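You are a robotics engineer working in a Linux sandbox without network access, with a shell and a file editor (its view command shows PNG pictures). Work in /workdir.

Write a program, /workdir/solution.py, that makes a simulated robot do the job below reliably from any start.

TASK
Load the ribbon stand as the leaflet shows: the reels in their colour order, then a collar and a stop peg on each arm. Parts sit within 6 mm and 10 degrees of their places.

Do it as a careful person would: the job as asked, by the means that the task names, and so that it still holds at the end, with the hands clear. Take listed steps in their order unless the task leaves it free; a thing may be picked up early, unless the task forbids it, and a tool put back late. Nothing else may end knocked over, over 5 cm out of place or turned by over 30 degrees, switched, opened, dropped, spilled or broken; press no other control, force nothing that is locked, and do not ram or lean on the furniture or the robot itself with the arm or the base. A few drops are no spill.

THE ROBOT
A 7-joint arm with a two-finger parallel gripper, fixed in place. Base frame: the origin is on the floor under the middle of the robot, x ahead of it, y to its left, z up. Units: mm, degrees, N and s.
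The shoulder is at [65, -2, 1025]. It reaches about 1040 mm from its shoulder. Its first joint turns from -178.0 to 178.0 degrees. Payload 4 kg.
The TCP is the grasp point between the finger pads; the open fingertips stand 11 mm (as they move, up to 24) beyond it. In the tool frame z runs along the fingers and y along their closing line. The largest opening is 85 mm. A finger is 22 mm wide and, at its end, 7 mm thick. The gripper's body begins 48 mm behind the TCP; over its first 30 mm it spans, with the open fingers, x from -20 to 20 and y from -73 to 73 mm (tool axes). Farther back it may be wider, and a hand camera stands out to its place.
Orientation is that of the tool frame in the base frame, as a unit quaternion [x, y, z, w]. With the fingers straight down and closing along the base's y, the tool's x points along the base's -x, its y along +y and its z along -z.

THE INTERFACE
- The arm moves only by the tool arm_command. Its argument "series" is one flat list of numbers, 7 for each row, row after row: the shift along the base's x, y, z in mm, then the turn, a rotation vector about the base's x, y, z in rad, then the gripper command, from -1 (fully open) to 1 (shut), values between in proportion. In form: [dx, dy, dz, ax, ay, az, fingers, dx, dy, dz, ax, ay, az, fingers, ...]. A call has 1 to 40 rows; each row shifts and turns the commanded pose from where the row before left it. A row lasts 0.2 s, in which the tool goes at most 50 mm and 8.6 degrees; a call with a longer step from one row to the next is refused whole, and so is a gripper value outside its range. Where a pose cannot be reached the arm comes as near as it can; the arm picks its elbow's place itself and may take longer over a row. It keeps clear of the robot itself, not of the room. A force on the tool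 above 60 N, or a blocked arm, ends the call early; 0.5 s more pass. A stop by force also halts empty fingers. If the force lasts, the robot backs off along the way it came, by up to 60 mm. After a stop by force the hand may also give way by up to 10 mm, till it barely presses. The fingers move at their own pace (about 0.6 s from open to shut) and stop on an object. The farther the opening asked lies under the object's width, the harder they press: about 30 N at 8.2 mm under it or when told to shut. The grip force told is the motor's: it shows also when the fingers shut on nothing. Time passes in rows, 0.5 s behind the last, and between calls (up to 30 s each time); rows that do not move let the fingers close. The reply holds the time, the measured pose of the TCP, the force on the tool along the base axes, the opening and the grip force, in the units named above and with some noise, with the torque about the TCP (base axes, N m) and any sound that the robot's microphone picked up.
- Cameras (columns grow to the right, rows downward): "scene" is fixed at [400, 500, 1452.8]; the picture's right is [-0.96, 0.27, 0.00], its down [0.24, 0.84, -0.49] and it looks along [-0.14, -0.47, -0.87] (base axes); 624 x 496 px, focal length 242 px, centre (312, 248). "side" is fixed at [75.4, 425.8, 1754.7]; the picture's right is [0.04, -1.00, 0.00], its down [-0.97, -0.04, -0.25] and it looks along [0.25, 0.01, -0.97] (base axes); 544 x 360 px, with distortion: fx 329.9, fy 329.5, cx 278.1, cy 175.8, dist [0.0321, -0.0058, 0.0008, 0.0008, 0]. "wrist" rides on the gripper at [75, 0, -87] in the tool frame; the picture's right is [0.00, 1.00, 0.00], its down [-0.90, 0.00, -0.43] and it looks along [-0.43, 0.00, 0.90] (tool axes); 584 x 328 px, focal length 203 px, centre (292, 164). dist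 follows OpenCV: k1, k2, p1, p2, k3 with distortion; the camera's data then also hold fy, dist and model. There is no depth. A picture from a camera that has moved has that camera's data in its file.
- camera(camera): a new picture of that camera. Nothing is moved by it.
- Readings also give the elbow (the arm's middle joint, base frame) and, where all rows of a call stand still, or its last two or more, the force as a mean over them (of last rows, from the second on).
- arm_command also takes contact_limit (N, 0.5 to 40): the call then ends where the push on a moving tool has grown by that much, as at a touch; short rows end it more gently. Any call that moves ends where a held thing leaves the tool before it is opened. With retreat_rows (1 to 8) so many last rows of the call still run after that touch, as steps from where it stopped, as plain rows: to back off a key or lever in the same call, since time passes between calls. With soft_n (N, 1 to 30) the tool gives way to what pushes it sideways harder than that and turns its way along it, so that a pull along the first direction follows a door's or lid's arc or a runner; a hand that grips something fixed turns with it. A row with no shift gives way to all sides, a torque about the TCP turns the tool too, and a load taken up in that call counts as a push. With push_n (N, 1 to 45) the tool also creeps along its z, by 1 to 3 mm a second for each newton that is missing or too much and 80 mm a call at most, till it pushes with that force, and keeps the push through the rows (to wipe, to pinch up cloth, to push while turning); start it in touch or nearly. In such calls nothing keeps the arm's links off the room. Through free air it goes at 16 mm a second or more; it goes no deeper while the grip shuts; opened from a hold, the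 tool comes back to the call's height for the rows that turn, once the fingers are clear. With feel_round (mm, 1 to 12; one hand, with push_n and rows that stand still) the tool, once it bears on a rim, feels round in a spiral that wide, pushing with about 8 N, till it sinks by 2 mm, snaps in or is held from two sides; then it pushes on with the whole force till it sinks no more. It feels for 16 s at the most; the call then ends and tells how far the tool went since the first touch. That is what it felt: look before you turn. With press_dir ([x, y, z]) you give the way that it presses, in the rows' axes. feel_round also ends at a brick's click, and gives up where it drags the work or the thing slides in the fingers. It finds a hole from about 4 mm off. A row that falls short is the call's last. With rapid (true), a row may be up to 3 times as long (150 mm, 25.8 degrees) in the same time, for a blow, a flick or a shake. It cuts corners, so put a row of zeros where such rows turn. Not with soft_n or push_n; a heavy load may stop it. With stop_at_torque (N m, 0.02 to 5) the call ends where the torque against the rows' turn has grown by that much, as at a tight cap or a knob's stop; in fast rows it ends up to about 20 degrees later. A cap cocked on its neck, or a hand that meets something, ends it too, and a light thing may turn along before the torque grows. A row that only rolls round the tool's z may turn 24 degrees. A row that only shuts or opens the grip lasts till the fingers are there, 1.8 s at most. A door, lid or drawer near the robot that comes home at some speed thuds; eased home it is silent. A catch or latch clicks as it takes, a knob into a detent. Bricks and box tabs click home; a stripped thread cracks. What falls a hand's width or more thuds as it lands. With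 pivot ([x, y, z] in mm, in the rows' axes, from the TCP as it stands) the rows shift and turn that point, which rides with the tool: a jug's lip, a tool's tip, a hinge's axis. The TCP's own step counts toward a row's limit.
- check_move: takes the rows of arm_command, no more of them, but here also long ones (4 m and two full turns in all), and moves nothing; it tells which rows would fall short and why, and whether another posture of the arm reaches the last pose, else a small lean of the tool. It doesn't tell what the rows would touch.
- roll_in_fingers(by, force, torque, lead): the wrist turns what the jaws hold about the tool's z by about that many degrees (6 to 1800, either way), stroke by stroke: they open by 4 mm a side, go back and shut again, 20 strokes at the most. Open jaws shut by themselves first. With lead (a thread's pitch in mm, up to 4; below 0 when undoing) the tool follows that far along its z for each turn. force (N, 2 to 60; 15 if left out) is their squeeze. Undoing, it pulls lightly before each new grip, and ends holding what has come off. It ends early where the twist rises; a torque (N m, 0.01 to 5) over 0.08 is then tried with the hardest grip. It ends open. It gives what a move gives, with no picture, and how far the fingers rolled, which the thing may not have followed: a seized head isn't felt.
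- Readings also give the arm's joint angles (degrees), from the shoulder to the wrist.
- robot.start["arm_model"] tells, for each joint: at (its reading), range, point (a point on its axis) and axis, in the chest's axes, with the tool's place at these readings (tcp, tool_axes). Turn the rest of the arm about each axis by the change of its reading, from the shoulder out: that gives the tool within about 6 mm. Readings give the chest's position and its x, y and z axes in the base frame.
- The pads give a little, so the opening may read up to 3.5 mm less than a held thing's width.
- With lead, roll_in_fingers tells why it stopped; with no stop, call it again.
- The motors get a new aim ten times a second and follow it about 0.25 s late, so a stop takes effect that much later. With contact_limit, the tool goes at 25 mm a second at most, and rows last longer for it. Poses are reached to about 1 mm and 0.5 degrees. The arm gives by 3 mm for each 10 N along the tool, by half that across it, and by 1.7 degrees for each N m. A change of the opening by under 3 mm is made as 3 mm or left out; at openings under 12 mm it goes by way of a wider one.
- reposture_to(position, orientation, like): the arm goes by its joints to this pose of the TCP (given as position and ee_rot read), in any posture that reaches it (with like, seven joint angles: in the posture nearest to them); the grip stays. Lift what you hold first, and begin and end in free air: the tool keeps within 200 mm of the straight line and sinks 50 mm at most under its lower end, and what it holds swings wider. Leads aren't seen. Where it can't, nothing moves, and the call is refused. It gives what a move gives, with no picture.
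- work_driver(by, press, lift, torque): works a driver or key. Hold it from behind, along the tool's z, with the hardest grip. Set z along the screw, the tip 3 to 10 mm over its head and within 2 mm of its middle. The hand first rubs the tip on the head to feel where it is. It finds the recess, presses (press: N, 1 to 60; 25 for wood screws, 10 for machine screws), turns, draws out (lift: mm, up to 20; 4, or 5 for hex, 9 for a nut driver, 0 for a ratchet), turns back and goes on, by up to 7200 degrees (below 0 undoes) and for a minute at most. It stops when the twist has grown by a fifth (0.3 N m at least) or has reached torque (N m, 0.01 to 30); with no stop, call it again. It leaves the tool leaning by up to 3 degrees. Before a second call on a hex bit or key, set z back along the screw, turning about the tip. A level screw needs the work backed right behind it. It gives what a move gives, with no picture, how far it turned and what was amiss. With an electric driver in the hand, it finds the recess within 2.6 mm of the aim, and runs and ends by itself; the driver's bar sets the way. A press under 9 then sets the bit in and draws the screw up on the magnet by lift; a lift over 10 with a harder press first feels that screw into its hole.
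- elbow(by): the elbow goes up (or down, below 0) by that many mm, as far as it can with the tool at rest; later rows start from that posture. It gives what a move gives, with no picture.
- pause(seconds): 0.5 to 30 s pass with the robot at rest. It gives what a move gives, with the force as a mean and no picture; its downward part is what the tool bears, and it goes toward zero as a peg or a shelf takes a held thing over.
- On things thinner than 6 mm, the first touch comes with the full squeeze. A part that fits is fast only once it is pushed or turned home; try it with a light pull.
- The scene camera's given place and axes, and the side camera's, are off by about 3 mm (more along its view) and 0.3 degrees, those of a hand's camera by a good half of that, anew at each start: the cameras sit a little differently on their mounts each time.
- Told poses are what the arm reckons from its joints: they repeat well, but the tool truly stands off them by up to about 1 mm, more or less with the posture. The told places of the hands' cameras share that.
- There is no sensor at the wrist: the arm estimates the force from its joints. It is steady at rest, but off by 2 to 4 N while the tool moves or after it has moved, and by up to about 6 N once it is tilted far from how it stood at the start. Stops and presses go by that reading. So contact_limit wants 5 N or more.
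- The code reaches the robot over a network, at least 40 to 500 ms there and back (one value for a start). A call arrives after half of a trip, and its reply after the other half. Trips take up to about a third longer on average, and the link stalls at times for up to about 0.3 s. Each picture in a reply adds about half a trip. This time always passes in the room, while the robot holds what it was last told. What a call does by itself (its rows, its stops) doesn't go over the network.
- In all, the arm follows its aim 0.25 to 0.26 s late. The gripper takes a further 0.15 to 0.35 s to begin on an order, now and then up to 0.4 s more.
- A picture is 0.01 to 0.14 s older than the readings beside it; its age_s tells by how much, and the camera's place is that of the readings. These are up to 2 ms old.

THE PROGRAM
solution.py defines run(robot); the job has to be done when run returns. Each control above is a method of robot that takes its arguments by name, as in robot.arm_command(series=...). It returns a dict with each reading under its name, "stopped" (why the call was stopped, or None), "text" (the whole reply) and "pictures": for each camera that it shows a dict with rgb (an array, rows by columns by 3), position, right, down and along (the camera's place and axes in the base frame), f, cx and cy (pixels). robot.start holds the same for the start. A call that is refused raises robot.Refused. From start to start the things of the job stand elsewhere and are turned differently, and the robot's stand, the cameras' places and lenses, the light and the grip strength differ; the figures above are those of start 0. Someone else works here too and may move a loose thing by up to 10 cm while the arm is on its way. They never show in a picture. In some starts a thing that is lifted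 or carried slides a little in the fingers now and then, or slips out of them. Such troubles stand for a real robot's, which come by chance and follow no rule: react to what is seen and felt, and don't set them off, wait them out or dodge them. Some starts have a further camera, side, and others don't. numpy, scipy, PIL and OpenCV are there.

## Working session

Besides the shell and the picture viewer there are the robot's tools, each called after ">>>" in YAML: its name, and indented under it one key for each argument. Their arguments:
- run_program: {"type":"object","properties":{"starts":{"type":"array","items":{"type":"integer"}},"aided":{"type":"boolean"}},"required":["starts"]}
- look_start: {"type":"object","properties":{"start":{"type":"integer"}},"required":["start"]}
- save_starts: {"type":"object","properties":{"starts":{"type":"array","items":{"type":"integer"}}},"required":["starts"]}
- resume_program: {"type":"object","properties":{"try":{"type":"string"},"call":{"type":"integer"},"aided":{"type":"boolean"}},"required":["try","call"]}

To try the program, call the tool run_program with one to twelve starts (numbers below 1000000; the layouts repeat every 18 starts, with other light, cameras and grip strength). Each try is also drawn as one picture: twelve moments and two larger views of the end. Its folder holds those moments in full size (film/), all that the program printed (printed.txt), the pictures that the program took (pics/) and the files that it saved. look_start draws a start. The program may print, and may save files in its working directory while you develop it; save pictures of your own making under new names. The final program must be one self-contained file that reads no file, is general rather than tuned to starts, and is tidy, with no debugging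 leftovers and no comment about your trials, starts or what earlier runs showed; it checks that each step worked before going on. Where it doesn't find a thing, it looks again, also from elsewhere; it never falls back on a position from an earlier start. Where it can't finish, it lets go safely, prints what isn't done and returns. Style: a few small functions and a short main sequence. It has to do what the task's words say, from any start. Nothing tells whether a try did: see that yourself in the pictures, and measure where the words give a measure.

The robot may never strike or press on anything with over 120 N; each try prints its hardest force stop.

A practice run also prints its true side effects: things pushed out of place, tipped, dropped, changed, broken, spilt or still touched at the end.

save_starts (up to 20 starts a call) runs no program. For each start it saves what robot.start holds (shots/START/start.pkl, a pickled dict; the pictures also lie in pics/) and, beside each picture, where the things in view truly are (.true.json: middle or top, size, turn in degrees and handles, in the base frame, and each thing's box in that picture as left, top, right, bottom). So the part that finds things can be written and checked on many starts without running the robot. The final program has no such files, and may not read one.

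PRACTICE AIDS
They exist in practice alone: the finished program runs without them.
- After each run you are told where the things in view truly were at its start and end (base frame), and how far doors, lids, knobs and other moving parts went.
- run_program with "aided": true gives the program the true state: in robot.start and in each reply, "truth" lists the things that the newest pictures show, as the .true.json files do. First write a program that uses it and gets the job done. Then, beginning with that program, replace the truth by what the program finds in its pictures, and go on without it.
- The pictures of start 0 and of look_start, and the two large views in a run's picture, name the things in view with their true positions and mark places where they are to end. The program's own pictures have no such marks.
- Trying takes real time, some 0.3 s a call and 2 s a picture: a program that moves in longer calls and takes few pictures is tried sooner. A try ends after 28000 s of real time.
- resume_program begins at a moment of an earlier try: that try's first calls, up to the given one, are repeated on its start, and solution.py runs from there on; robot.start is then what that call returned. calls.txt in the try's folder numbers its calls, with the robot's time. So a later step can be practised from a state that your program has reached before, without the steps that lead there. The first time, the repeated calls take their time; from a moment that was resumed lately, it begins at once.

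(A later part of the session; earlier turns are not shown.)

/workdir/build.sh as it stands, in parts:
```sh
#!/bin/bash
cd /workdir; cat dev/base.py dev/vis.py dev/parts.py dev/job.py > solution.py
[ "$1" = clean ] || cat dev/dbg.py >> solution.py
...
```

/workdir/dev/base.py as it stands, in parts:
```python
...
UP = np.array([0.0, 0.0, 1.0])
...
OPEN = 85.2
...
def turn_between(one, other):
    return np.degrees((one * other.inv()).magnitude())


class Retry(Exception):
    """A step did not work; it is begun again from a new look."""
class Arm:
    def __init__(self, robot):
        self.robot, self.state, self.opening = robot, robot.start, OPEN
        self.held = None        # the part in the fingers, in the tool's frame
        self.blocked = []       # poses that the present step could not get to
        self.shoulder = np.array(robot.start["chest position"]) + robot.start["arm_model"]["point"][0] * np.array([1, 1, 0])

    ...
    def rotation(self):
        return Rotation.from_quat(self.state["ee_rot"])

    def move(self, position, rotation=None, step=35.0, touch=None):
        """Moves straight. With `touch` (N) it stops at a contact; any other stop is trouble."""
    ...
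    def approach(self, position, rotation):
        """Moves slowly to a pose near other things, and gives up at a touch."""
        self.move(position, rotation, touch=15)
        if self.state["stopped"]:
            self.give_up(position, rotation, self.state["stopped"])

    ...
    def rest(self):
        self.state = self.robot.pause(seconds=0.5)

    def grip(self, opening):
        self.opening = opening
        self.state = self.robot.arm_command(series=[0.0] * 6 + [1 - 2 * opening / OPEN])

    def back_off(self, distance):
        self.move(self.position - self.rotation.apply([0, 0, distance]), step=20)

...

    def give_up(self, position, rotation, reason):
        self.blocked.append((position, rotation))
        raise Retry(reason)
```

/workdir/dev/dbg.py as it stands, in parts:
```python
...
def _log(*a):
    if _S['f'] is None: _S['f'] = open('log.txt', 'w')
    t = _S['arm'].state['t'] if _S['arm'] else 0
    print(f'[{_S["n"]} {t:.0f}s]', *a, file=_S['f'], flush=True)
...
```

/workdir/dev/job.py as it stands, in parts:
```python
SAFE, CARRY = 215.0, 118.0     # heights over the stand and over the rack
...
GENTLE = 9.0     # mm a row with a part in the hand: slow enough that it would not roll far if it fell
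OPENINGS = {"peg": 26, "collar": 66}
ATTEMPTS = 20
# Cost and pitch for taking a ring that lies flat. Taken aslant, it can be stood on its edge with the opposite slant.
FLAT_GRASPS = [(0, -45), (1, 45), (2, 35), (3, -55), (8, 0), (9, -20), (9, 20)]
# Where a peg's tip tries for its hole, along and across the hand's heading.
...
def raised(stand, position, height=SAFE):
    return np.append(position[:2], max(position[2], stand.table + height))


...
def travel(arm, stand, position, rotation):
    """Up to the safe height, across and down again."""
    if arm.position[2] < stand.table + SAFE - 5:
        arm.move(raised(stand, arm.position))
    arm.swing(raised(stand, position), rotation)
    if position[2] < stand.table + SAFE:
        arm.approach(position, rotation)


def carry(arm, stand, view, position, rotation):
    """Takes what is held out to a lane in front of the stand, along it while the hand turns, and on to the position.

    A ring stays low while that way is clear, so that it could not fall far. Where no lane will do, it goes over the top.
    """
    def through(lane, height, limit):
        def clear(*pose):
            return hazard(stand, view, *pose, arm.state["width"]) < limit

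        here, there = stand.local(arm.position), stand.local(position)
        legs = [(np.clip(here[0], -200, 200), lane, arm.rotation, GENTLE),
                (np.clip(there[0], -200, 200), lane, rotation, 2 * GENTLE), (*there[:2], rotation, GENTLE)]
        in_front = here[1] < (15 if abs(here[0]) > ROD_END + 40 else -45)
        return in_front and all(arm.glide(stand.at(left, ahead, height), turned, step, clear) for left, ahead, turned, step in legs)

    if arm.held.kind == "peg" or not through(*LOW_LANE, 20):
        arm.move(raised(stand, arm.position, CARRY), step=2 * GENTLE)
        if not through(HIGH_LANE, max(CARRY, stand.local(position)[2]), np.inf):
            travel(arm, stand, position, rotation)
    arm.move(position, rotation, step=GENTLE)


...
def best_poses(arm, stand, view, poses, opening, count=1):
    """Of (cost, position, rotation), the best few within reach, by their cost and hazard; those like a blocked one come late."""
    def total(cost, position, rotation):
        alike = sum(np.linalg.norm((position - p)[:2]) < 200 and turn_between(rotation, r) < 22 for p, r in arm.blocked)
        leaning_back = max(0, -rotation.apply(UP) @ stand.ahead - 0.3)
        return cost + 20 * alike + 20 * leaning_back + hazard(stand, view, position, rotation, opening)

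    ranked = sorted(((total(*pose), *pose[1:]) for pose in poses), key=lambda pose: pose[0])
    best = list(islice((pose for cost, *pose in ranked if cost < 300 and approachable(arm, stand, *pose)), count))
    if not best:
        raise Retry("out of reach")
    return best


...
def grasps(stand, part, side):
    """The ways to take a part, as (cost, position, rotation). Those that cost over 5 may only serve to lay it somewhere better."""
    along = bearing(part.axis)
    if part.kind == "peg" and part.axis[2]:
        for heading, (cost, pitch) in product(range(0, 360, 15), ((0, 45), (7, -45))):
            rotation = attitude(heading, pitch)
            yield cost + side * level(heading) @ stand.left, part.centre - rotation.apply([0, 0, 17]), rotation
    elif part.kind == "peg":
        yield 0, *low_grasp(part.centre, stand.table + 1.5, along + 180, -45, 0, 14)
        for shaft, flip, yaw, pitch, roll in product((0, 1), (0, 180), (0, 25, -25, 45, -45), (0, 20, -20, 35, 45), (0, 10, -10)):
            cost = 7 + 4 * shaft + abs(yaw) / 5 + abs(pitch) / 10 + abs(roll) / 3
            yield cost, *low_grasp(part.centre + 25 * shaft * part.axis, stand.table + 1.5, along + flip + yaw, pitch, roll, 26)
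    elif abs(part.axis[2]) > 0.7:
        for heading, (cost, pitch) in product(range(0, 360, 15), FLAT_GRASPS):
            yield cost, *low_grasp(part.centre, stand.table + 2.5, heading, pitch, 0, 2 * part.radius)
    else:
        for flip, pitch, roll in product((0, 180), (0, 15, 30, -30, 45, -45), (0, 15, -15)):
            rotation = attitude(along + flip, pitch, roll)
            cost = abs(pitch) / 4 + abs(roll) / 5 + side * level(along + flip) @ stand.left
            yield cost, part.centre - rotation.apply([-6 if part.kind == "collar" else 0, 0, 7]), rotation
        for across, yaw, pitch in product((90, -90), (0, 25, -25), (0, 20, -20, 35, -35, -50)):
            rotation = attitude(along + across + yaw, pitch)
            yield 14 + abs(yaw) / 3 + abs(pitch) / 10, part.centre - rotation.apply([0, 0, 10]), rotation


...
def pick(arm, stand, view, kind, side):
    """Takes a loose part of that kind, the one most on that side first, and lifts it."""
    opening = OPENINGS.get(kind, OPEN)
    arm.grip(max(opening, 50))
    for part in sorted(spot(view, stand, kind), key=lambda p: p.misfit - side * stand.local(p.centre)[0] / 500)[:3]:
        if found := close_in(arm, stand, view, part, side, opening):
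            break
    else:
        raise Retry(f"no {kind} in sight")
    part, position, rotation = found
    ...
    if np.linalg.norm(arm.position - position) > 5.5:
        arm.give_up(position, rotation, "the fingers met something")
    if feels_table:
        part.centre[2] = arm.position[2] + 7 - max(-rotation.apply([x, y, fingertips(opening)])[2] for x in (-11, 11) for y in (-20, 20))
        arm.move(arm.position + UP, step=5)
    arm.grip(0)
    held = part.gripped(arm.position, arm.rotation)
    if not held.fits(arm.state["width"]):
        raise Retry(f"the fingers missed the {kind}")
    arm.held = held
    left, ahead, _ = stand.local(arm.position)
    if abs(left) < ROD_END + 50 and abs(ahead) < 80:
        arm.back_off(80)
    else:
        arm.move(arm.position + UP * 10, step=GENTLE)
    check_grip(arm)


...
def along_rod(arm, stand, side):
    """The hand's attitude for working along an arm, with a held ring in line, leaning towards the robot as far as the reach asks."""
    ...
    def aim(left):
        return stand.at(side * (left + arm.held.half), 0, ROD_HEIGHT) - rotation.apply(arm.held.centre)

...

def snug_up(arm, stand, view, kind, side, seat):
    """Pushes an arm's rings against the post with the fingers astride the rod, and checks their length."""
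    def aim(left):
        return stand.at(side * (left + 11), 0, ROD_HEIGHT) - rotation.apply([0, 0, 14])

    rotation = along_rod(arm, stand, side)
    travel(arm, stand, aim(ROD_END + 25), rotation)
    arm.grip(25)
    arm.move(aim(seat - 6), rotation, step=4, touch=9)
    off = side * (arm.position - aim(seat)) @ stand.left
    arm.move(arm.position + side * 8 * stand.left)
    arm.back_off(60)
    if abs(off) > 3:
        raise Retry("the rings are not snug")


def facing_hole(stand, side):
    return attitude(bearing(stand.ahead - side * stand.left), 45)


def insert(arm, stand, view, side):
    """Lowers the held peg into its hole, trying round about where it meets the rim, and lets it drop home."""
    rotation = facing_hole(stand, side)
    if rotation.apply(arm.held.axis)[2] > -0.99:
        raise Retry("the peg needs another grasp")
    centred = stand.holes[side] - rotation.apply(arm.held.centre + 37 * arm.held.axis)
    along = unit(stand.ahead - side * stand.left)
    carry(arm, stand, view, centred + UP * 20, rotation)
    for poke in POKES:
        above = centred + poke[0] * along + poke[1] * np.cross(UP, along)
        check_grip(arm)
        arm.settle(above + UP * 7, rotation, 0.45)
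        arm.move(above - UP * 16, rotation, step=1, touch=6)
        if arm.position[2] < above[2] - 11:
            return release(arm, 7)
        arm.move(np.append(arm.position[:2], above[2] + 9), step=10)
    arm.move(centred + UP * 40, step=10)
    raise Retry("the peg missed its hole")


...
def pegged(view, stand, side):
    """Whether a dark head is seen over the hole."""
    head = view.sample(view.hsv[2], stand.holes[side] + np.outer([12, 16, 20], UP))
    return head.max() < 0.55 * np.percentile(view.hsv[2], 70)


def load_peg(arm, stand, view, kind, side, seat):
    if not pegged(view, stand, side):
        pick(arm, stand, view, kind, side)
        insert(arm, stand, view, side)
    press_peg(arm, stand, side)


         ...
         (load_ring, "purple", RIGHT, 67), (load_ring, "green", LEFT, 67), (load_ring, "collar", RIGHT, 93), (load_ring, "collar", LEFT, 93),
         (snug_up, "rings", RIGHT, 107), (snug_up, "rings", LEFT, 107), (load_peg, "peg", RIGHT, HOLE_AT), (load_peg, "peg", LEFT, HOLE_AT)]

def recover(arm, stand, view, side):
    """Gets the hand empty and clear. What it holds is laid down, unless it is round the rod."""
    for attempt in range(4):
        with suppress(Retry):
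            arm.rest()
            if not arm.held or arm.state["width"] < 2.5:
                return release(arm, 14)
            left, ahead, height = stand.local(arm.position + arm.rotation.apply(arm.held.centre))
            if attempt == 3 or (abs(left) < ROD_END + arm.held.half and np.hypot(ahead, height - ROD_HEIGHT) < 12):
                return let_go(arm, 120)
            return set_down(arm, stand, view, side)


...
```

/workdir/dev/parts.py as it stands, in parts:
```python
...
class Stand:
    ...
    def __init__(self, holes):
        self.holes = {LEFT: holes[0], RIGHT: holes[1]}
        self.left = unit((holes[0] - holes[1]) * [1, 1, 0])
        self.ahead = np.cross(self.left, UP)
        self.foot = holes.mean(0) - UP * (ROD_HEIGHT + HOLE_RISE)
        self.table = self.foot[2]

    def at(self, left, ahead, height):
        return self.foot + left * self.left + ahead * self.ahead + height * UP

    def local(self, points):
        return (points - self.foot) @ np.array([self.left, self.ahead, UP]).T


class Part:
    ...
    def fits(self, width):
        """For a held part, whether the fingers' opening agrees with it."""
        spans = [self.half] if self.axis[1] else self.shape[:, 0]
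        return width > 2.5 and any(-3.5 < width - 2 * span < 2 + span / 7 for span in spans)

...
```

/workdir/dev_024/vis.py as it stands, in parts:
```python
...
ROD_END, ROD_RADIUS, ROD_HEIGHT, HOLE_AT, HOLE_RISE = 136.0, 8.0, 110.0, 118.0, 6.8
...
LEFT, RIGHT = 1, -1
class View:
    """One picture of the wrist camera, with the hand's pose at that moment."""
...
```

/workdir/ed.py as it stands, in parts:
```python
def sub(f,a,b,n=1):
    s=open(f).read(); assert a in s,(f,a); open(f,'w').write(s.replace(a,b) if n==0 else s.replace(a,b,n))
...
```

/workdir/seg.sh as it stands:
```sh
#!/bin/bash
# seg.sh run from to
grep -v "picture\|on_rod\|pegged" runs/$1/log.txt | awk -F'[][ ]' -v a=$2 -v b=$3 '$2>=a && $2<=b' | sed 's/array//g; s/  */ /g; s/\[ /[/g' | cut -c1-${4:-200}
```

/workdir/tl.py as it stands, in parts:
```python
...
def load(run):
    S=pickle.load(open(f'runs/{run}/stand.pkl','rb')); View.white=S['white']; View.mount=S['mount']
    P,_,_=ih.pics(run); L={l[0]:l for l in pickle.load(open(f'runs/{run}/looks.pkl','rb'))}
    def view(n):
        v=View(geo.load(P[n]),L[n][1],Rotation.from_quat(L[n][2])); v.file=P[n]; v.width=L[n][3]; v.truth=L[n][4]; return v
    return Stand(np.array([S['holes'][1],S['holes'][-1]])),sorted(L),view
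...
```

```bash
cd /workdir && cat > t43.py <<'E'
from tl import *
run=sys.argv[1]; st,N,view=load(run)
last=None
for n,p,q,w,T in pickle.load(open(f'runs/{run}/looks.pkl','rb')):
    L=sorted(round(float(st.local(np.array(t['centre']))[0])) for t in T or [] if abs(t['centre'][2]-838)<3 and ('reel' in t['name'] or 'collar' in t['name']))
    if len(L)>=7 and L!=last: print(n,L); last=L
E
python3 t43.py 025_start82; ./seg.sh 025_start82 434 460 160;  ./seg.sh 025_start78 515 552 200; ./seg.sh 025_start78 577 690 200 | grep -v "rings\|OVERLOOK\|release"
```

```text
414 [-101, -80, -54, -28, 28, 54, 81]
440 [-101, -80, -54, -28, 28, 54, 80, 100]
450 [-100, -80, -54, -28, 28, 54, 80, 100]
619 [-100, -80, -54, -28, 28, 54, 84, 105]
681 [-100, -80, -54, -28, 28, 54, 84, 104]
[437 940s] OVERLOOK 0
[440 946s] rings [] 0
[444 962s] guarded: short by [-5.8 0.2 0.2]
[447 967s] OVERLOOK 0
[450 972s] rings [] 0
[454 989s] guarded: short by [6.1 0. -0.5]
[457 994s] OVERLOOK 0
[460 1000s] rings [] 0
[516 952s] OVERLOOK 0
[519 957s] rings [] 0
[520 959s] spot peg eye 472 [120.4 -22. 7. ] ax -140/0 m0.34 err [-0.3 2.2 0.9] | [6.2 -62.8 7. ] ax -20/0 m1.51 err [-114.5 -38.6 0.9] | [30.9 7.7 7. ] ax 100/0 m1.75 err [-89.7 31.8 0.9]
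[523 970s] spot peg eye 225 [121.6 -21.6 7. ] ax -131/0 m0.36 err [0.9 2.5 0.9]
[525 974s] spot peg eye 150 [121.5 -22.4 7. ] ax -132/0 m0.38 err [0.8 1.8 0.9]
[526 975s] close_in (([124.5, -48.7, 29.2]), ([47.8, -10. , 160. ]))
[528 980s] guarded: short by [0.9 -0.8 2.6]
[530 981s] before shutting (([-2.3, -0.2, 24.3]), 90)
[531 982s] RETRY the fingers missed the peg at [125.4 -47.5 30.9] w 0.0
[532 984s] release at [125.4 -47.3 30.9] [-0.8, 0.0, 8.9]
[536 990s] OVERLOOK 1
[539 996s] NEW PLACE stop peg [116.7 -31.5 6.1] 136.0 90
[539 996s] rings [('collar', 411, 157, 7)] 1
[540 999s] spot peg eye 472 [114.7 -17.8 7. ] ax -140/0 m0.30 err [-2.2 0.7 0.9] | [43.1 34.9 7. ] ax -41/0 m2.06 err [-73.8 53.3 0.9] | [4.6 5.5 7. ] ax -130/0 m2.38 err [-112.3 24. 0.9]
[543 1007s] spot peg eye 224 [117.7 -18. 7. ] ax -130/0 m0.38 err [0.8 0.4 0.9]
[545 1011s] spot peg eye 152 [117.1 -18.2 7. ] ax -130/0 m0.39 err [0.2 0.2 0.9]
[546 1012s] close_in (([119.1, -44.7, 29.2]), ([50., -10., 160.]))
[548 1017s] guarded: short by [0.9 -0.1 2.4]
[550 1018s] before shutting (([-3.3, -0.2, 24.3]), 90)
[551 1019s] RETRY the fingers missed the peg at [121. -41.7 31.6] w 0.0
[552 1020s] release at [121.1 -41.7 31.6] [-2.2, -0.3, 9.3]
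[577 1065s] RETRY the fingers missed the peg at [122.6 -39.1 31.4] w 0.0
[585 1079s] NEW PLACE stop peg [113.1 -26.5 6.1] 133.0 90
[586 1082s] spot peg eye 472 [108.5 -15.7 7. ] ax -149/0 m0.42 err [-4.1 -2.2 0.9] | [-54.3 -9.4 7. ] ax 62/0 m1.94 err [53.3 -16.8 -106.1] | [35.3 -13. 7. ] ax 151/0 m2.36 err [-77.3 0.5 0.9]
[589 1089s] spot peg eye 225 [113.2 -11.7 7. ] ax -135/0 m0.34 err [0.6 1.9 0.9]
[591 1093s] spot peg eye 150 [115. -12.6 7. ] ax -130/0 m0.30 err [2.3 0.9 0.9] | [20.8 -174.6 7. ] ax -80/0 m2.11 err [-91.9 -161. 0.9]
[592 1094s] close_in (([117.2, -37.2, 29.2]), ([25., -10., 160.]))
[594 1099s] guarded: short by [1.2 -0.2 2.7]
[596 1100s] before shutting (([-2.1, 4.5, 23.3]), 90)
[597 1102s] RETRY the fingers missed the peg at [118.1 -35.1 30.9] w 0.0
[605 1113s] REFUSED reposture_to it found no way there; nothing moved
[605 1113s] RETRY it found no way there; nothing moved at [131.8 -51.7 215.9] w 85.3
[611 1122s] NEW PLACE stop peg [101.1 -27.2 6.1] -78.0 90
[612 1125s] spot peg eye 472 [-21.7 -175.6 7. ] ax -170/0 m1.45 err [-129.8 -137.5 0.9]
[615 1132s] spot peg eye 225 [92.1 -19.6 7. ] ax -178/0 m0.41 err [-16.1 18.5 0.9] | [-7.2 -177.7 7. ] ax -112/0 m2.67 err [-115.4 -139.6 0.9]
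[619 1142s] spot peg eye 181 [94.1 -13.9 7. ] ax -167/0 m0.44 err [-14. 24.2 0.9]
[621 1147s] spot peg eye 116 [96.5 -14.5 7. ] ax -160/0 m0.47 err [-11.7 23.6 0.9]
[622 1148s] close_in (([109.8, -42.9, 30.2]), ([-25., 10., 145.]))
[624 1153s] guarded: short by [0.2 -0.7 0.8]
[626 1154s] NEW PLACE stop peg [94. -31.5 6.1] -80.0 90
[626 1154s] before shutting (([-0.9, 1.9, 27.4]), 90)
[627 1155s] RETRY the fingers missed the peg at [109.2 -41.9 30.4] w 0.0
[635 1168s] NEW PLACE stop peg [87. -30. 6.1] -126.0 90
[636 1171s] spot peg eye 473 [62.2 -32.6 7. ] ax 130/0 m1.26 err [-37.6 -0.5 0.9]
[639 1179s] spot peg eye 141 
[639 1179s] close_in None
[639 1179s] RETRY no peg in sight at [186.6 -91.1 132.7] w 50.0
[647 1192s] spot peg eye 472 [72.5 -27.4 7. ] ax 144/0 m0.45 err [-27.3 4.7 0.9] | [39.2 9.3 7. ] ax 90/0 m1.50 err [-60.6 41.4 0.9] | [30.4 8.4 7. ] ax 100/0 m1.76 err [-69.4 40.5 0.9]
[650 1200s] spot peg eye 141 
[652 1204s] spot peg eye 85 
[653 1206s] close_in (([105.9, -32.8, 25.9]), ([-35.9, -0. , 135. ]))
[655 1211s] guarded: short by [1.8 0.2 1.1]
[657 1212s] before shutting (([1.4, -0.3, 23.6]), 90)
[659 1215s] picked peg [-9.7 -0. 34.2] [0.7 0. -0.7] w 6.1
[659 1215s] insert
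[659 1215s] RETRY the peg needs another grasp at [159.8 -41.1 79.9] w 6.1
[660 1216s] SET DOWN
[660 1216s] carry to [210. -43.1 54.2] z [-68.5 18.4 -70.5] x [68.1 -18.3 -70.9]
[661 1222s] TRAVEL HOLDING [86.5, 58.1, -0.1, 66.7, 37.0, 84.9, 44.1]
[666 1232s] arm_command STOP stopped in row 10: touch [-0.8, 1.3, 2.7] w 6.1
[666 1235s] guarded: short by [0.4 0.1 19.6]
[667 1235s] arm_command STOP stopped in row 3: touch [-0.7, 1.6, 3.1] w 6.1
[667 1236s] guarded: short by [0.1 -0. 50. ]
[674 1248s] NEW PLACE stop peg [193. -37.2 6.1] -120.0 90
[675 1251s] spot peg eye 472 [179.3 -34.1 7. ] ax 150/0 m0.31 err [-26.3 6.5 0.9] | [5.9 5.9 7. ] ax -130/0 m2.19 err [113.5 -1.5 -106.1]
[678 1258s] spot peg eye 224 [181. -33.3 7. ] ax 150/0 m0.37 err [-24.6 7.2 0.9]
[680 1262s] spot peg eye 151 [181.1 -32.1 7. ] ax 150/0 m0.37 err [-24.5 8.4 0.9]
[681 1263s] close_in (([182.3, -32.4, 26.1]), ([-30., 0., 160.]))
[683 1268s] guarded: short by [0.9 0.2 3.2]
[685 1269s] before shutting (([18.2, -2.2, 13.6]), 90)
[687 1273s] picked peg [6.8 -0. 18. ] [0.9 0. -0.3] w 13.6
[687 1273s] insert
[687 1273s] RETRY the peg needs another grasp at [206.9 -38.9 99.2] w 13.6
[688 1274s] SET DOWN
[688 1274s] carry to [100.3 -90. 56.2] z [33.7 -0. -94.2] x [-94.2 0.1 -33.7]
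```

```bash
cd /workdir && ./seg.sh 025_start82 559 640 170 | grep -v "rings\|OVERLOOK"; python3 - <<'E'
from tl import *
run='025_start82'; st,N,view=load(run)
for n,p,q,w,T in pickle.load(open(f'runs/{run}/looks.pkl','rb')):
    if n>450: print(n,sorted(round(float(st.local(np.array(t['centre']))[0])) for t in T or [] if abs(t['centre'][2]-838)<3 and ('reel' in t['name'] or 'collar' in t['name']))[-2:],end='; ')
E
```

```text
[559 1214s] spot peg eye 469 [-261.7 -89.8 7. ] ax -60/0 m0.26 err [1.9 -0.1 -0.8] | [-71.3 91.7 7. ] ax -120/0 m1.88 err [44.8 79. -107.8]
[562 1222s] spot peg eye 261 [-259.9 -89.1 7. ] ax -60/0 m0.27 err [3.7 0.5 -0.8]
[564 1226s] spot peg eye 182 [-261.5 -89.2 7. ] ax -60/0 m0.38 err [2.1 0.5 -0.8]
[565 1228s] close_in (([-261.5, -89.2, 25. ]), ([-60., 0., 180.]))
[567 1234s] guarded: short by [0.3 0.5 3.4]
[569 1234s] before shutting (([-15.6, -0.3, 16.2]), 90)
[571 1238s] picked peg [-0.4 0. 17. ] [-1. 0. -0.] w 13.4
[571 1238s] insert
[571 1238s] RETRY the peg needs another grasp at [-261. -89.1 31.9] w 13.4
[572 1240s] SET DOWN
[572 1240s] carry to [140.4 -90.2 54.1] z [0.1 -0. -100. ] x [86.8 -49.7 0.1]
[578 1256s] arm_command STOP stopped in row 11: touch [-0.5, -0.1, -1.4] w 13.4
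[578 1259s] guarded: short by [0.8 0.9 20.6]
[579 1259s] arm_command STOP stopped in row 3: touch [-1.5, -0.4, -1.1] w 13.4
[579 1261s] guarded: short by [-0.2 -0.1 50. ]
[579 1261s] release at [140.5 -90.1 24.5] [-1.5, -0.4, -1.1]
[586 1276s] NEW PLACE stop peg [126.9 -82. 7.8] -105.0 90
[587 1280s] spot peg eye 469 [139.5 -88.8 7. ] ax -11/0 m0.34 err [1.4 -0.4 -0.8] | [45.7 6.9 7. ] ax 7/0 m1.44 err [-92.4 95.3 -0.8]
[590 1288s] spot peg eye 246 [139.1 -89.4 7. ] ax -17/0 m0.33 err [1. -1. -0.8]
[595 1303s] spot peg eye 261 [140. -90. 7.] ax -19/0 m0.30 err [1.9 -1.5 -0.8]
[597 1308s] spot peg eye 181 [140.1 -89.9 7. ] ax -20/0 m0.36 err [2. -1.4 -0.8]
[598 1310s] close_in (([140.1, -89.9, 25. ]), ([-20., 0., 180.]))
[600 1316s] guarded: short by [0.2 0.2 3.4]
[602 1316s] before shutting (([-15.5, 1.3, 16. ]), 90)
[604 1320s] picked peg [-0. -0. 17.] [-1. 0. -0.] w 13.4
[604 1320s] insert
[604 1320s] RETRY the peg needs another grasp at [140.1 -89.9 30.9] w 13.4
[605 1321s] SET DOWN
[605 1321s] carry to [60. -90. 54.] z [0.2 -0.1 -100. ] x [86.8 -49.7 0.2]
[611 1335s] arm_command STOP stopped in row 10: touch [-0.6, -0.8, -0.4] w 13.4
[611 1338s] guarded: short by [0.4 0.5 20.1]
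[612 1338s] arm_command STOP stopped in row 3: touch [-0.5, -0.9, -1.4] w 13.4
[612 1339s] guarded: short by [-0. 0.1 50. ]
[612 1339s] release at [60.7 -89.4 24.7] [-0.5, -0.9, -1.4]
[619 1354s] NEW PLACE stop peg [46.9 -81.5 7.8] -105.0 90
[620 1357s] spot peg eye 469 [60. -88.7 7. ] ax -16/0 m0.36 err [1.8 -0.7 -0.8] | [-24.4 -7.2 7. ] ax 180/0 m1.78 err [-82.6 80.8 -0.8] | [-53.2 161.7 7. ] ax 43/0 m2.21 
[623 1368s] spot peg eye 246 [59.2 -88.2 7. ] ax -20/0 m0.34 err [1. -0.3 -0.8]
[625 1372s] spot peg eye 189 [59.3 -87.8 7. ] ax -20/0 m0.32 err [1.1 0.1 -0.8] | [80. -155.8 7. ] ax -129/0 m0.63 err [21.8 -67.8 -0.8] | [100.7 -163.6 7. ] ax -20/0 m0.
[626 1374s] close_in (([67.6, -91.7, 26.2]), ([160., 0., -135.]))
[628 1380s] guarded: short by [0.3 0.4 1.5]
[630 1381s] before shutting (([2.2, -0.5, 26. ]), 90)
[632 1384s] picked peg [-8.1 0. 17. ] [0.7 0. 0.7] w 13.4
[632 1384s] insert
[632 1384s] carry to [130.8 -12.7 180.1] z [-50. 50. -70.7] x [50. -50. -70.7]
[633 1384s] arm_command STOP stopped in row 5: the held thing left the tool [0.3, -0.3, -1.9] w 0.0
[633 1386s] RETRY stopped in row 5: the held thing left the tool; the commanded pose is now the measured one at [64.7 -91.1 118. ] w 0.0
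[634 1387s] release at [64.7 -91. 117.9] [0.2, 0.0, -1.5]
460 [80, 100]; 464 [80, 100]; 466 [80, 100]; 471 [80, 100]; 489 [80, 100]; 493 [80, 100]; 495 [80, 100]; 500 [80, 100]; 513 [80, 100]; 527 [80, 100]; 531 [80, 100]; 533 [80, 100]; 538 [80, 100]; 558 [80, 100]; 562 [80, 100]; 564 [80, 100]; 569 [80, 100]; 586 [80, 100]; 590 [80, 100]; 595 [80, 100]; 597 [80, 100]; 602 [80, 100]; 619 [84, 105]; 623 [84, 105]; 625 [84, 105]; 630 [84, 105]; 641 [84, 105]; 645 [84, 105]; 647 [84, 105]; 652 [84, 105]; 668 [84, 105]; 681 [84, 104]; 
```

```bash
cd /workdir && cat > e3.py <<'E'
from ed import *
J='dev/job.py'; B='dev/base.py'; P='dev/parts.py'
sub(B,'''        self.blocked = []       # poses that the present step could not get to''','''        self.blocked = []       # poses that have failed in the present step, each with a penalty''')
sub(B,'''    def give_up(self, position, rotation, reason):
        self.blocked.append((position, rotation))''','''    def give_up(self, position, rotation, reason, penalty=20):
        self.blocked.append((position, rotation, penalty))''')
sub(J,'''        alike = sum(np.linalg.norm((position - p)[:2]) < 200 and turn_between(rotation, r) < 22 for p, r in arm.blocked)
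''','''        failed = sum(penalty for p, r, penalty in arm.blocked
                     if np.linalg.norm((position - p)[:2]) < 200 and turn_between(rotation, r) < 22)
''')
sub(J,"return cost + 20 * alike + 20 * leaning_back","return cost + failed + 20 * leaning_back")
sub(J,"those like a blocked one come late","those like a failed one come late")
sub(J,'''        raise Retry(f"the fingers missed the {kind}")''','''        arm.give_up(position, rotation, f"the fingers missed the {kind}", 5)''')
sub(J,'''        arm.move(raised(stand, arm.position))
''','''        arm.approach(raised(stand, arm.position), arm.rotation)
''')
sub(J,'''        arm.move(raised(stand, arm.position, CARRY), step=2 * GENTLE)
''','''        arm.approach(raised(stand, arm.position, CARRY), arm.rotation)
''')
sub(J,'''    left, ahead, _ = stand.local(arm.position)
    if abs(left) < ROD_END + 50 and abs(ahead) < 80:
        arm.back_off(80)
    else:
        arm.move(arm.position + UP * 10, step=GENTLE)
''','''    way_out = [arm.position - rotation.apply([0, 0, gap]) for gap in range(10, 151, 20)]
    arm.approach(next((p for p in way_out if np.any(abs(stand.local(p)[:2]) > [ROD_END + 60, 80])), way_out[-1]), arm.rotation)
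''')
sub(J,'''"""Takes a loose part of that kind, the one most on that side first, and lifts it."""''','''"""Takes a loose part of that kind, the one most on that side first, and draws it clear of the table and the stand."""''')
sub(J,'''        for shaft, flip, yaw, pitch, roll in product((0, 1), (0, 180), (0, 25, -25, 45, -45), (0, 20, -20, 35, 45), (0, 10, -10)):
''','''        holds = [(0, 0), (0, 10), (0, -10), (1, 0)]
        for (shaft, roll), flip, yaw, pitch in product(holds, (0, 180), (0, 25, -25, 45, -45), (0, 20, -20, 35, 45)):
''')
sub(J,'''            left, ahead, height = stand.local(arm.position + arm.rotation.apply(arm.held.centre))
            if attempt == 3 or (abs(left) < ROD_END + arm.held.half and np.hypot(ahead, height - ROD_HEIGHT) < 12):
''','''            left, ahead, height = stand.local(arm.position + arm.rotation.apply(arm.held.centre))
            round_the_rod = abs(left) < ROD_END + arm.held.half and np.hypot(ahead, height - ROD_HEIGHT) < 12
            if attempt == 3 or round_the_rod or not arm.held.fits(arm.state["width"]):
''')
sub(J,'''What it holds is laid down, unless it is round the rod."""''','''What it holds is laid in a handy place, or let down on the spot if it is slipping."""''')
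sub(J,'''def snug_up(arm, stand, view, kind, side, seat):''','''def snug_up(arm, stand, side):''')
sub(J,'''    arm.move(aim(seat - 6), rotation, step=4, touch=9)
    off = side * (arm.position - aim(seat)) @ stand.left
''','''    arm.move(aim(LOADED - 6), rotation, step=4, touch=9)
    off = side * (arm.position - aim(LOADED)) @ stand.left
''')
sub(J,'''        raise Retry("the rings are not snug")
''','''        raise Retry("the rings are not snug")
    stand.snug[side] = True
''')
sub(J,'''    arm.move(centred + UP * 40, step=10)
''','''    arm.move(centred + UP * 40, step=10)
    stand.snug[side] = False
''')
sub(J,'''    if not pegged(view, stand, side):
        pick(''','''    if not pegged(view, stand, side):
        if not stand.snug[side]:
            snug_up(arm, stand, side)
        pick(''')
sub(J,'''         (snug_up, "rings", RIGHT, 107), (snug_up, "rings", LEFT, 107), (load_peg''','''         (load_peg''')
sub(J,'''ATTEMPTS = 20
''','''ATTEMPTS = 20
LOADED = 107.0     # how far from the post's middle three reels and a collar reach
''')
sub(P,'''        self.table = self.foot[2]
''','''        self.table = self.foot[2]
        self.snug = {LEFT: False, RIGHT: False}     # whether an arm's rings have been pushed up to the post
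''')
E
python3 e3.py && cat > dev/fault.py <<'E'


# ---------------------------------------------------------------- practice only: deliberate drops
_F = dict(rng=None, count={})
_thread, _insert = thread, insert
def _rng():
    if _F['rng'] is None: _F['rng'] = np.random.default_rng(int(abs(View.mount).sum() * 1e4))
    return _F['rng']
def thread(arm, stand, view, side, seat):
    rng, key = _rng(), (arm.held.kind, side)
    if key not in _F['count']:
        _F['count'][key] = 1
        if abs(arm.held.pitch) < 5 and rng.random() < 0.3:
            r = along_rod(arm, stand, side)
            p = stand.at(side * rng.uniform(156, 194), -10, CARRY)
            carry(arm, stand, view, p, r)
            v = rng.uniform(4, 14)
            _log('RETRY-DROP', arm.held.kind, stand.local(arm.position), v * 5)
            arm.opening = OPEN
            arm.state = arm.robot.arm_command(series=[*(stand.ahead * v), 0, 0, 0, -1] * 3); arm.rest(); arm.grip(0); raise Retry('dropped')
    return _thread(arm, stand, view, side, seat)
def insert(arm, stand, view, side):
    rng, key = _rng(), ('peg', side)
    if facing_hole(stand, side).apply(arm.held.axis)[2] < -0.99 and _F['count'].get(key, 0) < 2 and rng.random() < 0.7:
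        _F['count'][key] = _F['count'].get(key, 0) + 1
        r = facing_hole(stand, side); p = stand.holes[side] - r.apply(arm.held.centre + 37 * arm.held.axis) + UP * 20 + stand.ahead * min(rng.uniform(-110, 40), rng.uniform(-4, 4))
        carry(arm, stand, view, p, r); _log('RETRY-DROP peg', stand.local(arm.position)); arm.grip(30); arm.rest(); arm.grip(0); raise Retry('dropped')
    return _insert(arm, stand, view, side)
E
./build.sh fault
```

```text
(no output)
```

>>> run_program:
  starts: [74,76,77,79,80,81,83,84]
  aided: true

```text
start 74: the program ran to its end; ended at 1280 s after 635 calls; force stops 0; side effects: none; picture: runs/026_start74/film.png
truly, at the start (base frame, mm): narrow ribbon reel middle [262.0, 535.0, 763.0], turned 130.0 degrees; narrow ribbon reel middle [478.0, 318.0, 763.0], turned 130.0 degrees; narrow ribbon reel middle [303.0, 494.0, 763.0], turned 130.0 degrees; narrow ribbon reel middle [519.0, 277.0, 763.0], turned 130.0 degrees; narrow ribbon reel middle [221.0, 576.0, 763.0], turned 130.0 degrees; narrow ribbon reel middle [437.0, 359.0, 763.0], turned 130.0 degrees; wooden collar middle [180.0, 617.0, 754.0], turned -49.0 degrees; stop peg middle [467.0, 455.0, 737.0], turned -153.0 degrees; wooden collar middle [560.0, 236.0, 754.0], turned -49.0 degrees; stop peg middle [118.0, 567.0, 737.0], turned -79.0 degrees
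truly, at the end (base frame, mm): narrow ribbon reel middle [467.0, 563.0, 838.0], turned 45.0 degrees; narrow ribbon reel middle [448.0, 581.0, 838.0], turned -135.0 degrees; narrow ribbon reel middle [430.0, 600.0, 838.0], turned 45.0 degrees; narrow ribbon reel middle [506.0, 523.0, 838.0], turned 45.0 degrees; narrow ribbon reel middle [525.0, 505.0, 838.0], turned -135.0 degrees; narrow ribbon reel middle [543.0, 486.0, 838.0], turned 45.0 degrees; wooden collar middle [416.0, 614.0, 838.0], turned 45.0 degrees; stop peg middle [570.0, 459.0, 844.0], turned 124.0 degrees; wooden collar middle [557.0, 472.0, 838.0], turned 45.0 degrees; stop peg middle [403.0, 627.0, 844.0], turned 56.0 degrees
truly, parts that move: light switch rocker turns from -7 (shut) to 7 (open) degrees: 7 at the start, 7 to 7 on the way, 7 at the end

start 76: the program ran to its end; ended at 1069 s after 515 calls; force stops 0; side effects: ribbon collar r on the floor; picture: runs/026_start76/film.png
truly, at the start (base frame, mm): narrow ribbon reel middle [368.0, 429.0, 763.0], turned 130.0 degrees; narrow ribbon reel middle [584.0, 212.0, 763.0], turned 130.0 degrees; narrow ribbon reel middle [409.0, 387.0, 763.0], turned 130.0 degrees; narrow ribbon reel middle [625.0, 171.0, 763.0], turned 130.0 degrees; narrow ribbon reel middle [327.0, 470.0, 763.0], turned 130.0 degrees; narrow ribbon reel middle [543.0, 253.0, 763.0], turned 130.0 degrees; wooden collar middle [286.0, 511.0, 754.0], turned -49.0 degrees; stop peg middle [414.0, 618.0, 737.0], turned -168.0 degrees; wooden collar middle [666.0, 130.0, 754.0], turned -49.0 degrees; stop peg middle [563.0, 95.0, 737.0], turned -80.0 degrees
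truly, at the end (base frame, mm): narrow ribbon reel middle [573.0, 457.0, 838.0], turned 45.0 degrees; narrow ribbon reel middle [554.0, 475.0, 838.0], turned 45.0 degrees; narrow ribbon reel middle [534.0, 496.0, 838.0], turned 45.0 degrees; narrow ribbon reel middle [613.0, 417.0, 838.0], turned 45.0 degrees; narrow ribbon reel middle [631.0, 399.0, 838.0], turned 45.0 degrees; narrow ribbon reel middle [650.0, 381.0, 838.0], turned 45.0 degrees; wooden collar middle [664.0, 366.0, 838.0], turned 44.0 degrees; stop peg middle [414.0, 618.0, 737.0], turned -168.0 degrees; wooden collar middle [-749.0, 2271.0, 20.0], turned 124.0 degrees; stop peg middle [563.0, 95.0, 737.0], turned -80.0 degrees
truly, parts that move: light switch rocker turns from -7 (shut) to 7 (open) degrees: 7 at the start, 7 to 7 on the way, 7 at the end
Stopped: no collar in sight
Not done: collar on the left arm
Not done: peg on the right arm
Not done: peg on the left arm

start 77: the program ran to its end; ended at 2362 s after 1120 calls; force stops 0; side effects: none; picture: runs/026_start77/film.png
truly, at the start (base frame, mm): narrow ribbon reel middle [297.0, 429.0, 763.0], turned 130.0 degrees; narrow ribbon reel middle [513.0, 212.0, 763.0], turned 130.0 degrees; narrow ribbon reel middle [338.0, 387.0, 763.0], turned 130.0 degrees; narrow ribbon reel middle [554.0, 171.0, 763.0], turned 130.0 degrees; narrow ribbon reel middle [256.0, 470.0, 763.0], turned 130.0 degrees; narrow ribbon reel middle [472.0, 253.0, 763.0], turned 130.0 degrees; wooden collar middle [215.0, 511.0, 754.0], turned -49.0 degrees; stop peg middle [256.0, 373.0, 737.0], turned -36.0 degrees; wooden collar middle [595.0, 130.0, 754.0], turned -49.0 degrees; stop peg middle [738.0, 183.0, 737.0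], turned 58.0 degrees
truly, at the end (base frame, mm): narrow ribbon reel middle [502.0, 457.0, 838.0], turned 45.0 degrees; narrow ribbon reel middle [484.0, 475.0, 838.0], turned 45.0 degrees; narrow ribbon reel middle [465.0, 494.0, 838.0], turned 45.0 degrees; narrow ribbon reel middle [542.0, 417.0, 838.0], turned 45.0 degrees; narrow ribbon reel middle [560.0, 399.0, 838.0], turned 45.0 degrees; narrow ribbon reel middle [578.0, 380.0, 838.0], turned 45.0 degrees; wooden collar middle [451.0, 508.0, 838.0], turned 45.0 degrees; stop peg middle [363.0, 518.0, 737.0], turned -90.0 degrees; wooden collar middle [593.0, 366.0, 838.0], turned 45.0 degrees; stop peg middle [605.0, 353.0, 844.0], turned -170.0 degrees; leaflet middle [585.0, 653.0, 863.0], turned -39.0 degrees
truly, parts that move: light switch rocker turns from -7 (shut) to 7 (open) degrees: 7 at the start, 7 to 7 on the way, 7 at the end
Stopped: the peg needs another grasp
Not done: peg on the left arm

start 79: the program ran to its end; ended at 1154 s after 546 calls; force stops 0; side effects: none; picture: runs/026_start79/film.png
truly, at the start (base frame, mm): narrow ribbon reel middle [368.0, 429.0, 763.0], turned 130.0 degrees; narrow ribbon reel middle [584.0, 212.0, 763.0], turned 130.0 degrees; narrow ribbon reel middle [409.0, 387.0, 763.0], turned 130.0 degrees; narrow ribbon reel middle [625.0, 171.0, 763.0], turned 130.0 degrees; narrow ribbon reel middle [327.0, 470.0, 763.0], turned 130.0 degrees; narrow ribbon reel middle [543.0, 253.0, 763.0], turned 130.0 degrees; wooden collar middle [286.0, 511.0, 754.0], turned -45.0 degrees; stop peg middle [503.0, 173.0, 737.0], turned -92.0 degrees; wooden collar middle [666.0, 130.0, 754.0], turned -49.0 degrees; stop peg middle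 [280.0, 612.0, 737.0], turned 82.0 degrees
truly, at the end (base frame, mm): narrow ribbon reel middle [573.0, 457.0, 838.0], turned -135.0 degrees; narrow ribbon reel middle [554.0, 475.0, 838.0], turned 45.0 degrees; narrow ribbon reel middle [536.0, 494.0, 838.0], turned 45.0 degrees; narrow ribbon reel middle [612.0, 417.0, 838.0], turned 45.0 degrees; narrow ribbon reel middle [631.0, 399.0, 838.0], turned 45.0 degrees; narrow ribbon reel middle [649.0, 381.0, 838.0], turned 45.0 degrees; wooden collar middle [522.0, 508.0, 838.0], turned 45.0 degrees; stop peg middle [676.0, 354.0, 844.0], turned 178.0 degrees; wooden collar middle [663.0, 366.0, 838.0], turned 45.0 degrees; stop peg middle [509.0, 520.0, 844.0], turned -146.0 degrees
truly, parts that move: light switch rocker turns from -7 (shut) to 7 (open) degrees: 7 at the start, 7 to 7 on the way, 7 at the end

start 80: the program ran to its end; ended at 2204 s after 1094 calls; force stops 0; side effects: none; picture: runs/026_start80/film.png
truly, at the start (base frame, mm): narrow ribbon reel middle [262.0, 322.0, 763.0], turned 130.0 degrees; narrow ribbon reel middle [478.0, 106.0, 763.0], turned 130.0 degrees; narrow ribbon reel middle [303.0, 281.0, 763.0], turned 130.0 degrees; narrow ribbon reel middle [519.0, 65.0, 763.0], turned 130.0 degrees; narrow ribbon reel middle [221.0, 363.0, 763.0], turned 130.0 degrees; narrow ribbon reel middle [437.0, 147.0, 763.0], turned 130.0 degrees; wooden collar middle [180.0, 404.0, 754.0], turned -49.0 degrees; stop peg middle [382.0, 275.0, 737.0], turned 85.0 degrees; wooden collar middle [560.0, 24.0, 754.0], turned -49.0 degrees; stop peg middle [498.0, -34.0, 737.0], turned -159.0 degrees; waxed holder block middle [688.0, -118.0, 746.0], turned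 43.0 degrees
truly, at the end (base frame, mm): narrow ribbon reel middle [467.0, 351.0, 838.0], turned 45.0 degrees; narrow ribbon reel middle [448.0, 369.0, 838.0], turned 45.0 degrees; narrow ribbon reel middle [430.0, 387.0, 838.0], turned -135.0 degrees; narrow ribbon reel middle [506.0, 311.0, 838.0], turned 45.0 degrees; narrow ribbon reel middle [525.0, 293.0, 838.0], turned 45.0 degrees; narrow ribbon reel middle [543.0, 274.0, 838.0], turned 45.0 degrees; wooden collar middle [416.0, 402.0, 838.0], turned 45.0 degrees; stop peg middle [327.0, 412.0, 737.0], turned -90.0 degrees; wooden collar middle [557.0, 260.0, 838.0], turned 45.0 degrees; stop peg middle [570.0, 248.0, 844.0], turned 167.0 degrees; leaflet middle [678.0, 384.0, 863.0], turned -49.0 degrees
truly, parts that move: light switch rocker turns from -7 (shut) to 7 (open) degrees: 7 at the start, 7 to 7 on the way, 7 at the end
Stopped: the peg needs another grasp
Not done: peg on the left arm

start 81: the program ran to its end; ended at 1495 s after 751 calls; force stops 0; side effects: none; picture: runs/026_start81/film.png
truly, at the start (base frame, mm): narrow ribbon reel middle [297.0, 499.0, 763.0], turned 130.0 degrees; narrow ribbon reel middle [513.0, 283.0, 763.0], turned 130.0 degrees; narrow ribbon reel middle [338.0, 458.0, 763.0], turned 130.0 degrees; narrow ribbon reel middle [554.0, 242.0, 763.0], turned 130.0 degrees; narrow ribbon reel middle [256.0, 540.0, 763.0], turned 130.0 degrees; narrow ribbon reel middle [472.0, 324.0, 763.0], turned 130.0 degrees; wooden collar middle [215.0, 581.0, 754.0], turned -49.0 degrees; stop peg middle [380.0, 568.0, 737.0], turned 108.0 degrees; wooden collar middle [595.0, 201.0, 754.0], turned -49.0 degrees; stop peg middle [197.0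, 488.0, 737.0], turned -152.0 degrees
truly, at the end (base frame, mm): narrow ribbon reel middle [502.0, 528.0, 838.0], turned 45.0 degrees; narrow ribbon reel middle [484.0, 546.0, 838.0], turned 45.0 degrees; narrow ribbon reel middle [465.0, 564.0, 838.0], turned 45.0 degrees; narrow ribbon reel middle [542.0, 488.0, 838.0], turned 45.0 degrees; narrow ribbon reel middle [560.0, 469.0, 838.0], turned 45.0 degrees; narrow ribbon reel middle [578.0, 451.0, 838.0], turned -135.0 degrees; wooden collar middle [451.0, 578.0, 838.0], turned 45.0 degrees; stop peg middle [605.0, 424.0, 844.0], turned 136.0 degrees; wooden collar middle [593.0, 437.0, 838.0], turned 45.0 degrees; stop peg middle [442.0, 594.0, 863.0], turned 102.0 degrees; leaflet middle [585.0, 705.0, 863.0], turned -36.0 degrees
truly, parts that move: light switch rocker turns from -7 (shut) to 7 (open) degrees: 7 at the start, 7 to 7 on the way, 7 at the end
Stopped: the fingers missed the peg
Not done: peg on the left arm

start 83: the program ran to its end; ended at 1087 s after 561 calls; force stops 0; side effects: none; picture: runs/026_start83/film.png
truly, at the start (base frame, mm): narrow ribbon reel middle [297.0, 358.0, 763.0], turned 130.0 degrees; narrow ribbon reel middle [513.0, 141.0, 763.0], turned 130.0 degrees; narrow ribbon reel middle [338.0, 317.0, 763.0], turned 130.0 degrees; narrow ribbon reel middle [554.0, 100.0, 763.0], turned 130.0 degrees; narrow ribbon reel middle [256.0, 399.0, 763.0], turned 130.0 degrees; narrow ribbon reel middle [472.0, 182.0, 763.0], turned 130.0 degrees; wooden collar middle [215.0, 440.0, 754.0], turned -49.0 degrees; stop peg middle [488.0, 47.0, 737.0], turned -99.0 degrees; wooden collar middle [595.0, 59.0, 754.0], turned -49.0 degrees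; stop peg middle [417.0, 341.0, 737.0], turned 22.0 degrees
truly, at the end (base frame, mm): narrow ribbon reel middle [502.0, 386.0, 838.0], turned -135.0 degrees; narrow ribbon reel middle [484.0, 404.0, 838.0], turned 45.0 degrees; narrow ribbon reel middle [465.0, 423.0, 838.0], turned 45.0 degrees; narrow ribbon reel middle [542.0, 346.0, 838.0], turned 45.0 degrees; narrow ribbon reel middle [560.0, 328.0, 838.0], turned 45.0 degrees; narrow ribbon reel middle [578.0, 310.0, 838.0], turned 45.0 degrees; wooden collar middle [451.0, 437.0, 838.0], turned 45.0 degrees; stop peg middle [605.0, 283.0, 844.0], turned 124.0 degrees; wooden collar middle [593.0, 296.0, 838.0], turned 45.0 degrees; stop peg middle [438.0, 450.0, 844.0], turned 33.0 degrees
truly, parts that move: light switch rocker turns from -7 (shut) to 7 (open) degrees: 7 at the start, 7 to 7 on the way, 7 at the end

start 84: the program ran to its end; ended at 1406 s after 679 calls; force stops 0; side effects: none; picture: runs/026_start84/film.png
truly, at the start (base frame, mm): narrow ribbon reel middle [332.0, 464.0, 763.0], turned 130.0 degrees; narrow ribbon reel middle [549.0, 247.0, 763.0], turned 130.0 degrees; narrow ribbon reel middle [373.0, 423.0, 763.0], turned 130.0 degrees; narrow ribbon reel middle [590.0, 206.0, 763.0], turned 130.0 degrees; narrow ribbon reel middle [291.0, 505.0, 763.0], turned 130.0 degrees; narrow ribbon reel middle [508.0, 288.0, 763.0], turned 130.0 degrees; wooden collar middle [250.0, 546.0, 754.0], turned -49.0 degrees; stop peg middle [321.0, 618.0, 737.0], turned -77.0 degrees; wooden collar middle [631.0, 165.0, 754.0], turned -49.0 degrees; stop peg middle [647.0, 213.0, 738.0], turned -37.0 degrees
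truly, at the end (base frame, mm): narrow ribbon reel middle [537.0, 492.0, 838.0], turned 45.0 degrees; narrow ribbon reel middle [519.0, 511.0, 838.0], turned 45.0 degrees; narrow ribbon reel middle [500.0, 529.0, 838.0], turned 45.0 degrees; narrow ribbon reel middle [577.0, 452.0, 838.0], turned 45.0 degrees; narrow ribbon reel middle [595.0, 434.0, 838.0], turned 45.0 degrees; narrow ribbon reel middle [614.0, 416.0, 838.0], turned 45.0 degrees; wooden collar middle [486.0, 543.0, 838.0], turned 45.0 degrees; stop peg middle [474.0, 555.0, 844.0], turned 101.0 degrees; wooden collar middle [628.0, 402.0, 838.0], turned 45.0 degrees; stop peg middle [641.0, 389.0, 844.0], turned 56.0 degrees
truly, parts that move: light switch rocker turns from -7 (shut) to 7 (open) degrees: 7 at the start, 7 to 7 on the way, 7 at the end
```

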